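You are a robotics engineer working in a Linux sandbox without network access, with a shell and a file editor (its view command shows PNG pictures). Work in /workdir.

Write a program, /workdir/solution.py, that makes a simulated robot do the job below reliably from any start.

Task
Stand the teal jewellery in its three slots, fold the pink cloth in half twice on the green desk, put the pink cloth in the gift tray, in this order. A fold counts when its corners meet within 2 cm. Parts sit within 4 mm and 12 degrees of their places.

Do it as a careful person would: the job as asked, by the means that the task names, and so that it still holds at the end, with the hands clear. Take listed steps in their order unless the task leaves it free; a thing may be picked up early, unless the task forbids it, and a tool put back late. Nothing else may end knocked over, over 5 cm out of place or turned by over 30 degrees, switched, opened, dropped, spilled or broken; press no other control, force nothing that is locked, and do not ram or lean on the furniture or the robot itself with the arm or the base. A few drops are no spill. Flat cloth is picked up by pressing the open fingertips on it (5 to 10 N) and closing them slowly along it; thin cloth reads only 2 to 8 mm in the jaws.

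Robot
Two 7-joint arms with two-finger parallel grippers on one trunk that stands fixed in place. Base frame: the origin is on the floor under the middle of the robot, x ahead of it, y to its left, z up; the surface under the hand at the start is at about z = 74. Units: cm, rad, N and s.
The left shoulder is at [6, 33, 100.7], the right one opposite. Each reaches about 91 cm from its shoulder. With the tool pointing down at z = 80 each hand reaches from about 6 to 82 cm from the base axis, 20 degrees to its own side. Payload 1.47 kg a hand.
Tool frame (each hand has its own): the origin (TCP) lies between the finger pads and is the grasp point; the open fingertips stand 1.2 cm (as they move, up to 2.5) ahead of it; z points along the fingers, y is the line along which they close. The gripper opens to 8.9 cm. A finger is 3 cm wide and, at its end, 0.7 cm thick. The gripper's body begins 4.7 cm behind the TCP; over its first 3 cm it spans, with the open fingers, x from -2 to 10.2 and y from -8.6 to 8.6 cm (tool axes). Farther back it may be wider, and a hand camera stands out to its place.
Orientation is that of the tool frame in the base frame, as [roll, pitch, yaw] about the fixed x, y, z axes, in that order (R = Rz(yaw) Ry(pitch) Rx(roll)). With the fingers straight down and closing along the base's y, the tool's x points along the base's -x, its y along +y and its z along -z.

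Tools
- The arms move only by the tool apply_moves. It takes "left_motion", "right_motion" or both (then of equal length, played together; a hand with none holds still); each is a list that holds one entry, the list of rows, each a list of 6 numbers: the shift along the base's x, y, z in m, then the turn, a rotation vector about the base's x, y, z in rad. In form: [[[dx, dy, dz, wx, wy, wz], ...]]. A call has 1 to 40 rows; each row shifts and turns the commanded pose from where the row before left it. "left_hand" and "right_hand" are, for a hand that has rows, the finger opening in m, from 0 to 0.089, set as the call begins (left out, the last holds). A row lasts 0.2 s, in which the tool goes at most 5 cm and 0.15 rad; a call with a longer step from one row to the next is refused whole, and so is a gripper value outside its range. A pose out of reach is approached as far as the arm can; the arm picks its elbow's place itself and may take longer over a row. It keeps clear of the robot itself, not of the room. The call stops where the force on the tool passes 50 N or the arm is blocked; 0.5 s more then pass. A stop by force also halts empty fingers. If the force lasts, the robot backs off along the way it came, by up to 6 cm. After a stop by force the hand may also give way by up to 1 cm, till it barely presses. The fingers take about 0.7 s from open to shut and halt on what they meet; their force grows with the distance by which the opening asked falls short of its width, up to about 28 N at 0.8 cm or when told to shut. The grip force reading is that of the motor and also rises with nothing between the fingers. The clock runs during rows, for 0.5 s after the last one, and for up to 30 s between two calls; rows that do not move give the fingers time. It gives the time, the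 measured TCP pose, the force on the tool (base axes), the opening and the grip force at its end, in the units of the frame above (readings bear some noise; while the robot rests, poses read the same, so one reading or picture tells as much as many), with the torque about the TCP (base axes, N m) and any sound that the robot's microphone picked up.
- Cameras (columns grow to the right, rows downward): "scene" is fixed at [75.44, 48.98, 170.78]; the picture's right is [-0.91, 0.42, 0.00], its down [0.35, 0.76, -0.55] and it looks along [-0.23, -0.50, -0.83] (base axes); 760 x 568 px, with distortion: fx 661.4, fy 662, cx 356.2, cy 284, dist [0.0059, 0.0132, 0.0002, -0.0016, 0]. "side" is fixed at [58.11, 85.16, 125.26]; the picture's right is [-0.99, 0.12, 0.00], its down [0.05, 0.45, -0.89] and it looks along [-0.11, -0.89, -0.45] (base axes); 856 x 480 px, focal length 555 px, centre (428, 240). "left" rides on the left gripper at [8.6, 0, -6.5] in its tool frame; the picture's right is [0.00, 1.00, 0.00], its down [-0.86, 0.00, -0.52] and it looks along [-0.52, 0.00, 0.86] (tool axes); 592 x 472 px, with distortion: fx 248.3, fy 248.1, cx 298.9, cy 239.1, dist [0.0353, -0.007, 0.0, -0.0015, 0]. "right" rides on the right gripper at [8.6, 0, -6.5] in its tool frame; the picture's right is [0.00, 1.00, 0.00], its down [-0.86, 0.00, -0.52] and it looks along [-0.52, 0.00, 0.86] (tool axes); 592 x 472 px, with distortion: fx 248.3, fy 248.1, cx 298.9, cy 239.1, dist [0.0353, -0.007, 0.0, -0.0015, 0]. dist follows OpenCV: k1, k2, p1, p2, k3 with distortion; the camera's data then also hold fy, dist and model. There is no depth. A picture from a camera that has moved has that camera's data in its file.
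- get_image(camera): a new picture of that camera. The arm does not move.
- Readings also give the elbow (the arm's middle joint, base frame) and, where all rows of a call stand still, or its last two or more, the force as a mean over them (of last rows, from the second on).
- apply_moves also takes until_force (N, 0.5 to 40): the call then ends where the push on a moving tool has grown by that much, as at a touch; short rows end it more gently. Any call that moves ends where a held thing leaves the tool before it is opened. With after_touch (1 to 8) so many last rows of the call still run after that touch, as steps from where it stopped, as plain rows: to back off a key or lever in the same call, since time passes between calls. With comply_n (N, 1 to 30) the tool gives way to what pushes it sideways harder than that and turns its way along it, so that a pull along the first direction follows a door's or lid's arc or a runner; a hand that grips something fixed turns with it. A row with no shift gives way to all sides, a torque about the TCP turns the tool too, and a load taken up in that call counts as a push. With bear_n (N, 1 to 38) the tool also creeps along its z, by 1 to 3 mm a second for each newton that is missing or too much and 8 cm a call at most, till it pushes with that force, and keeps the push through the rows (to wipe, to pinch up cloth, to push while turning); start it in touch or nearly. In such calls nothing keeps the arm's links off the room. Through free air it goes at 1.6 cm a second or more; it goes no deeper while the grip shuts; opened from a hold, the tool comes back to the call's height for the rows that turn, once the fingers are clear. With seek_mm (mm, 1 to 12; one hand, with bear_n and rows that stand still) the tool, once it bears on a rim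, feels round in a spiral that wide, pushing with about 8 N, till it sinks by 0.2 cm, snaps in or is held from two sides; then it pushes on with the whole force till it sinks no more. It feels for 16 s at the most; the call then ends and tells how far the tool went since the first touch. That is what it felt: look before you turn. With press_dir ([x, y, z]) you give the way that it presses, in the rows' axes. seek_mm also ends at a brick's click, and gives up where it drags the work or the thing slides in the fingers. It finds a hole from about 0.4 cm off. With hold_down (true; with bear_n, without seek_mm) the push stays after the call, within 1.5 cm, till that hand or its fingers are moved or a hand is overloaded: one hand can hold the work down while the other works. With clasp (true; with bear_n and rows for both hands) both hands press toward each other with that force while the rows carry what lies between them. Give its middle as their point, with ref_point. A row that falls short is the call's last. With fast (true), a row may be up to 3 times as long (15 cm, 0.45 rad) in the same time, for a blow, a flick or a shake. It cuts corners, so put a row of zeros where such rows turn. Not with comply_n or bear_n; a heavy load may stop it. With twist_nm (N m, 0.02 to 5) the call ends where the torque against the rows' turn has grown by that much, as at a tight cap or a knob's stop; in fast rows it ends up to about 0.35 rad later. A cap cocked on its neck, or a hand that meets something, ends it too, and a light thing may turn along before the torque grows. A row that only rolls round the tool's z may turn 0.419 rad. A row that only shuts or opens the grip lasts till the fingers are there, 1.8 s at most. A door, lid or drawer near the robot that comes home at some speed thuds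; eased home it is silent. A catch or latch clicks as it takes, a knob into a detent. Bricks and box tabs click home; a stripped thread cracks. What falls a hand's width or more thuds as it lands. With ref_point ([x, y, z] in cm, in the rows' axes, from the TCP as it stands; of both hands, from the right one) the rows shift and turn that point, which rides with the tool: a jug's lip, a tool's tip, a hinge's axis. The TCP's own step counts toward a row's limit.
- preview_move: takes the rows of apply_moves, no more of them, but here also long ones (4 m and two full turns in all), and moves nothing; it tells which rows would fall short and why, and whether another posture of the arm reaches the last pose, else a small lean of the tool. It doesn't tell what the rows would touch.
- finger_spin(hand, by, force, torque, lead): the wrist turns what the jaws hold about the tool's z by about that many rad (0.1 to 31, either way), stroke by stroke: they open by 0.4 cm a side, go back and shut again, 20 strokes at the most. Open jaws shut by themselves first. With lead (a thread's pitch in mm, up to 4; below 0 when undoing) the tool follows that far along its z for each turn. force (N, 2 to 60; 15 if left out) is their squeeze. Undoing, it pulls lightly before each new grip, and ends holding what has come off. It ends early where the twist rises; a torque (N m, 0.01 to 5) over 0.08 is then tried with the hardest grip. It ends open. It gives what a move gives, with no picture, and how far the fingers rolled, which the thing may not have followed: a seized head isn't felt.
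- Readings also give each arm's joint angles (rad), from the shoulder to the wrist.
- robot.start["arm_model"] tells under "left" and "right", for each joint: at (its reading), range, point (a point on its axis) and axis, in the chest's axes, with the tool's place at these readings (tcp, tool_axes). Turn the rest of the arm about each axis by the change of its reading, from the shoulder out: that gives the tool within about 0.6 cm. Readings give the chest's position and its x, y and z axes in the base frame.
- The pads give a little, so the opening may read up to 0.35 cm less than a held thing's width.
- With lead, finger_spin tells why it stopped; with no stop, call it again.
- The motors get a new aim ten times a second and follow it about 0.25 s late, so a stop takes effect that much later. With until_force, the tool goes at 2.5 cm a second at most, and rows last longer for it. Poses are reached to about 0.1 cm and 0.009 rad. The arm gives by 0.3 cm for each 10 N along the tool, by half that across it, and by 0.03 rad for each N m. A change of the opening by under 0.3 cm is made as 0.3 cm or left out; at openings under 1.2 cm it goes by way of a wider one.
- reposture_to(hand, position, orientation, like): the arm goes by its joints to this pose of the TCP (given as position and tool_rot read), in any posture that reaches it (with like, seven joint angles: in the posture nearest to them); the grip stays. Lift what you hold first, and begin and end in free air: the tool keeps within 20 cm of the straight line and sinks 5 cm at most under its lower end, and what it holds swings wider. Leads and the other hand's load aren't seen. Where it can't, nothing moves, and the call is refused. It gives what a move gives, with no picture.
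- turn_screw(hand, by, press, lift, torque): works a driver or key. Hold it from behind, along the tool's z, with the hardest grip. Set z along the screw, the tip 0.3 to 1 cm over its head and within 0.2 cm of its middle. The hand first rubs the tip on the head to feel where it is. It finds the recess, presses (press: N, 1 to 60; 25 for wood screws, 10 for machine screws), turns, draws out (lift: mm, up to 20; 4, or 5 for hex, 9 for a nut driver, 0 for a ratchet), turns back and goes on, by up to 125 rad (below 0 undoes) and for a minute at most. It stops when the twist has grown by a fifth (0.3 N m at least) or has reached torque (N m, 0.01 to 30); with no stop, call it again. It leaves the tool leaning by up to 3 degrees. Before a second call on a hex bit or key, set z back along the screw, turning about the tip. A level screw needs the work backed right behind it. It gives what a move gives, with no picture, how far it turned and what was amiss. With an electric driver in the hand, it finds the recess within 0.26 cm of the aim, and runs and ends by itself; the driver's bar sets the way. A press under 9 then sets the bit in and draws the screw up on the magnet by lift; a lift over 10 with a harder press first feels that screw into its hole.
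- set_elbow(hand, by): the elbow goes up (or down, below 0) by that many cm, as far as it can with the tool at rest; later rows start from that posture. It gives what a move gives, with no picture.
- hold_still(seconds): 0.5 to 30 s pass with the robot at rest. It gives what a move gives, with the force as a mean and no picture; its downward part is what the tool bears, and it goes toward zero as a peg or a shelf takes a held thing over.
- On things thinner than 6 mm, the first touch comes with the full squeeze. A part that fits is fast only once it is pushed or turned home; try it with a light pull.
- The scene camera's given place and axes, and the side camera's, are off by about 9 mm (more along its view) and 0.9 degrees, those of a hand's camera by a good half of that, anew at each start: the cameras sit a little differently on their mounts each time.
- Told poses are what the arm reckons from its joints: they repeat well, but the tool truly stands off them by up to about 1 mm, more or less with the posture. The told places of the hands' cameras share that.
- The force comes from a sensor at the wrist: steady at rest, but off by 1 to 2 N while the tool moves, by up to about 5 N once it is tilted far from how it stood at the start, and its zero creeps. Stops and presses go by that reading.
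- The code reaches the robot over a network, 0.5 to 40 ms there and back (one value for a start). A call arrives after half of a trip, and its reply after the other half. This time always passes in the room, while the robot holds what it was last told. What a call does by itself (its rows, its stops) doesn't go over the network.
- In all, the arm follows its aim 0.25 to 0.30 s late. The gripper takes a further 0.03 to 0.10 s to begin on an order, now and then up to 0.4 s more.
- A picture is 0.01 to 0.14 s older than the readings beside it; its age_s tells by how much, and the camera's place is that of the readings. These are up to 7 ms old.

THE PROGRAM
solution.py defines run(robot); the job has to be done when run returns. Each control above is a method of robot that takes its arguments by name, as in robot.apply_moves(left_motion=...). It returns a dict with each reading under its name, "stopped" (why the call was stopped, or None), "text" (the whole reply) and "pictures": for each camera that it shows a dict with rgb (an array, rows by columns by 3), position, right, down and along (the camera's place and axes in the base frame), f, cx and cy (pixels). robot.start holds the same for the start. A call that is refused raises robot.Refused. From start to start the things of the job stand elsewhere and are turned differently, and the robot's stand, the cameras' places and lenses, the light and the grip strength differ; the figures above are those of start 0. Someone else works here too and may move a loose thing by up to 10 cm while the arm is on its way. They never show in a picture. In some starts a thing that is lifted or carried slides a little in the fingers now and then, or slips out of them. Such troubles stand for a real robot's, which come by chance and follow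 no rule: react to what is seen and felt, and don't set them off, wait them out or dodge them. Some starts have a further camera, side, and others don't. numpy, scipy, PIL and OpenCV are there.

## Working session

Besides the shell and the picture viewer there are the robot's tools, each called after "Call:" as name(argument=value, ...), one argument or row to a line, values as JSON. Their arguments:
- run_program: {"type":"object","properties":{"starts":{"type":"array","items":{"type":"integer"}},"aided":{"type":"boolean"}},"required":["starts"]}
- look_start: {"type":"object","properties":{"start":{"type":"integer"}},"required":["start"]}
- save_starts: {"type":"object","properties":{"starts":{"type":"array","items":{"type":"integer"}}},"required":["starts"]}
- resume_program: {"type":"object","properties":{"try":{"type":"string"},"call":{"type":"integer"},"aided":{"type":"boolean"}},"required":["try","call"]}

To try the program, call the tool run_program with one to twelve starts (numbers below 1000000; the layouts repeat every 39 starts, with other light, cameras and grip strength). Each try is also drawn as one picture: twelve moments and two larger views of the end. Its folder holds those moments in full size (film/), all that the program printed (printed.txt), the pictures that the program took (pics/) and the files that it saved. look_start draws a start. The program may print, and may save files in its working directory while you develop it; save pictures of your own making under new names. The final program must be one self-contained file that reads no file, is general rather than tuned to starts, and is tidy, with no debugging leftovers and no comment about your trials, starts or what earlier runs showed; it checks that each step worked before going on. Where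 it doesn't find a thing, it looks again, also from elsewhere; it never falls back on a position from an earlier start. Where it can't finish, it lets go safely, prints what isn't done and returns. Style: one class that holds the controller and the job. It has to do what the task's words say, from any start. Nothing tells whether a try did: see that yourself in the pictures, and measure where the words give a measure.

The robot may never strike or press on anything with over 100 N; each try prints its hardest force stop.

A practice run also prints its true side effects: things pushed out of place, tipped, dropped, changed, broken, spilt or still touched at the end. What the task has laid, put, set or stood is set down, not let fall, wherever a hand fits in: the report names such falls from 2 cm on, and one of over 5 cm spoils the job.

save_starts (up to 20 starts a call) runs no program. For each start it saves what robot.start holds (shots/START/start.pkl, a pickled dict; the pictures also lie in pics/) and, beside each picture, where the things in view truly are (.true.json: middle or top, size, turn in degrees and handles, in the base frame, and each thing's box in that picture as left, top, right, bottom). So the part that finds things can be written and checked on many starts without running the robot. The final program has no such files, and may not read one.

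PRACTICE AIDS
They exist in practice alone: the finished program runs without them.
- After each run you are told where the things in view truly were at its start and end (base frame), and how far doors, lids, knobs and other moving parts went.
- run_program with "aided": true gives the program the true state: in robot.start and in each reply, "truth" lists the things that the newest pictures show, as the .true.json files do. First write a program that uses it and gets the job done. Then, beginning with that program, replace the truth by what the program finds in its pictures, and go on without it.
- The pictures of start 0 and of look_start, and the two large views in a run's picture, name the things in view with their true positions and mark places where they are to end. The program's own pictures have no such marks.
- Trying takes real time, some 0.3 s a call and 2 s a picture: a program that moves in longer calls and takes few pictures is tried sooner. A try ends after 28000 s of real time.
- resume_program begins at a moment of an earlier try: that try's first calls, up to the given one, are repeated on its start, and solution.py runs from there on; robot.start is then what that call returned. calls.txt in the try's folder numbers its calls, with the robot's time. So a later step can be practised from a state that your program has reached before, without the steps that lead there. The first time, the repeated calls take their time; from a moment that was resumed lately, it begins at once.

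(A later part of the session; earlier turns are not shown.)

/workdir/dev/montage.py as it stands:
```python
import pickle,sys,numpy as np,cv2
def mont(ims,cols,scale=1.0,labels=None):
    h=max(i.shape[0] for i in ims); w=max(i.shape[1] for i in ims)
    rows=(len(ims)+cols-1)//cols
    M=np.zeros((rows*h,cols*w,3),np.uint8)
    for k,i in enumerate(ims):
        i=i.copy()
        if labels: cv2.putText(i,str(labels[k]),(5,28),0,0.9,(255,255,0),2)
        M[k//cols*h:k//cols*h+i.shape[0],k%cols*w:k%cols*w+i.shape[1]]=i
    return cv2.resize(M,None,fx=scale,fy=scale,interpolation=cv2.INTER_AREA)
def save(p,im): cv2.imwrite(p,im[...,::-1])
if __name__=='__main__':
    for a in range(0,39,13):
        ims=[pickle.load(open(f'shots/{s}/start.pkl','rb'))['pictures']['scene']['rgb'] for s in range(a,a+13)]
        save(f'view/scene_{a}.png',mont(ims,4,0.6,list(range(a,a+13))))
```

```bash
cd /workdir/dev; cat off.py t_pack.py; cat t_pairs.py; grep -h "bench\|R F1" ../runs/059*/log.txt | cut -c1-120
```

```text
"""offline Job"""
import sys,glob,pickle,time,os; sys.path.insert(0,'/workdir/dev')
from job import *
from montage import mont,save
import types
class Off(Job):
    def __init__(s,start=None):
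        super().__init__(types.SimpleNamespace(start=start or {}))
    def note(s,*a): print(*a)
    def load(s,f,full=True):
        P=pickle.load(open(f,'rb')); s.now.update(P['state']); s.P=P
        if full and 'mount' in P: s.mount=dict(P['mount']); s.pose=dict(P['pose']); s.origin=dict(P['origin'])
        return s.view('left' if 'left' in os.path.basename(f) else 'right',P)
def tposes(T): return {'tray':np.r_[T['blue gift tray']['centre'][:2],np.radians(T['blue gift tray']['yaw'])],'rest':np.r_[T['jewellery rest']['centre'][:2],np.radians(T['jewellery rest']['yaw'])],'desk':np.r_[T['green desk']['top'][:2],0]}
import sys; sys.path.insert(0,'/workdir/dev')
from off import *; from truth import *
for s in range(39):
    j=Off(); j.pose=tposes(truth(s)); j.seated=list(PIECES)
    pull=0
    for n in PIECES:
        c,a=j.seat(n); pull=max(pull,max(range(12), key=lambda pull: j.plan_piece(n,(c-pull*unit(0),a))[2]))
    tray=j.pose['tray']; o=[]
    for way in (tray[2],tray[2]+np.pi):
      for ac in(np.pi/2,-np.pi/2):
        R=tool(way+ac,np.radians(25),way+np.pi)
        pts=[place(tray,COMPARTMENT)+g*unit(way)+h*UP for g,h in((-12,15),(-3,7),(5,1),(8,1),(8,9))]
        o.append((round(min(j.spare('right',p-TIP*R[:,2],R,2.3) for p in pts),1),int(np.degrees(wrap(way))),int(np.degrees(ac))))
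    print(s,j.pose['desk'][0].round()-25,(j.pose['desk'][1]+44.7).round(),j.pose['tray'][:2].round(),int(np.degrees(j.pose['tray'][2])),'pull',pull,max(o))
import sys; sys.path.insert(0,'/workdir/dev')
from off import *
import re
class O2(Off):
    def note(s,*a): pass
tot=dict(n=0,has=0,feas=0,chosen=0)
for d in sorted(glob.glob('/workdir/runs/'+sys.argv[1]+'*')):
    if '207' in d: continue
    log=open(d+'/log.txt').read(); row=[]
    for f in sorted(glob.glob(d+'/c*_top.pkl')):
        P=pickle.load(open(f,'rb')); o=P['outline']; C=P['corners']
        if o is None: continue
        a=cv2.contourArea(np.float32(o[:,:2]))/CLOTH**2
        if a>0.8: continue
        m=re.search(r'#%d pair (\S+) \[(.*?)\] \[(.*?)\]'%P['calls'],log)
        j=O2(); j.pose=P['pose']; T=j.tips(o)
        def which(p):
            D=np.linalg.norm(C[:,:2]-p[:2],axis=1); k=np.argsort(D)
            return k[0] if D[k[0]]<3 and D[k[1]]>4.5 else None
        good=[(l,r) for l,r in permutations(T,2) if which(l['point']) is not None and which(r['point']) is not None and (which(l['point'])-which(r['point']))%2]
        feas=[g for g in good if j.plan_pair(*g)]
        ch=[which(np.array(m.group(k).split(),float)) for k in (2,3)] if m else None
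        ok=bool(ch) and None not in ch and (ch[0]-ch[1])%2==1
        tot['n']+=1; tot['has']+=bool(good); tot['feas']+=bool(feas); tot['chosen']+=ok
        row.append(f"{f[-10:-8]}:{a:.2f}"+('+' if ok else 'F' if feas else 'I' if good else '-')+('' if m else '1'))
    print(d[-3:],*row)
print(tot)
  49.9 #27 bench [39.94  0.   74.  ]
 494.6 #251 R F1 True [27.8, 0.7, 28.0, 5.9, 27.1, 28.7]
  55.0 #27 bench [39.97 18.57 74.  ]
 251.7 #125 R F1 True [0.4, 29.1, 0.3, 29.2, 29.3, 29.0]
 538.9 #278 R F1 True [0.4, 28.6, 0.6, 28.7, 29.0, 28.3]
  62.1 #27 bench [35.   11.64 74.  ]
  51.1 #27 bench [35.03 10.17 74.  ]
 201.4 #108 R F1 True [28.9, 0.6, 29.1, 0.3, 29.2, 28.8]
  49.8 #27 bench [49.99 20.72 74.  ]
  54.4 #27 bench [34.88  6.51 74.  ]
 173.0 #86 R F1 True [0.5, 28.8, 0.7, 28.6, 29.3, 28.1]
 438.7 #220 R F1 True [28.9, 0.1, 29.1, 0.4, 28.8, 29.2]
  54.5 #27 bench [24.98 14.55 74.  ]
 348.0 #180 R F1 True [28.9, 0.5, 28.8, 1.6, 29.2, 28.5]
  59.2 #27 bench [34.95  9.93 74.  ]
  49.9 #27 bench [49.93 10.06 74.  ]
 405.5 #212 R F1 True [29.4, 0.4, 29.1, 0.8, 29.7, 28.8]
  55.5 #27 bench [39.96 16.57 74.  ]
 380.5 #193 R F1 True [0.3, 28.5, 0.9, 28.8, 28.4, 28.9]
  54.4 #27 bench [30.04  9.8  74.  ]
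 525.0 #268 R F1 True [29.2, 0.2, 28.9, 1.6, 29.0, 29.1]
  54.7 #27 bench [30.   16.46 74.  ]
```

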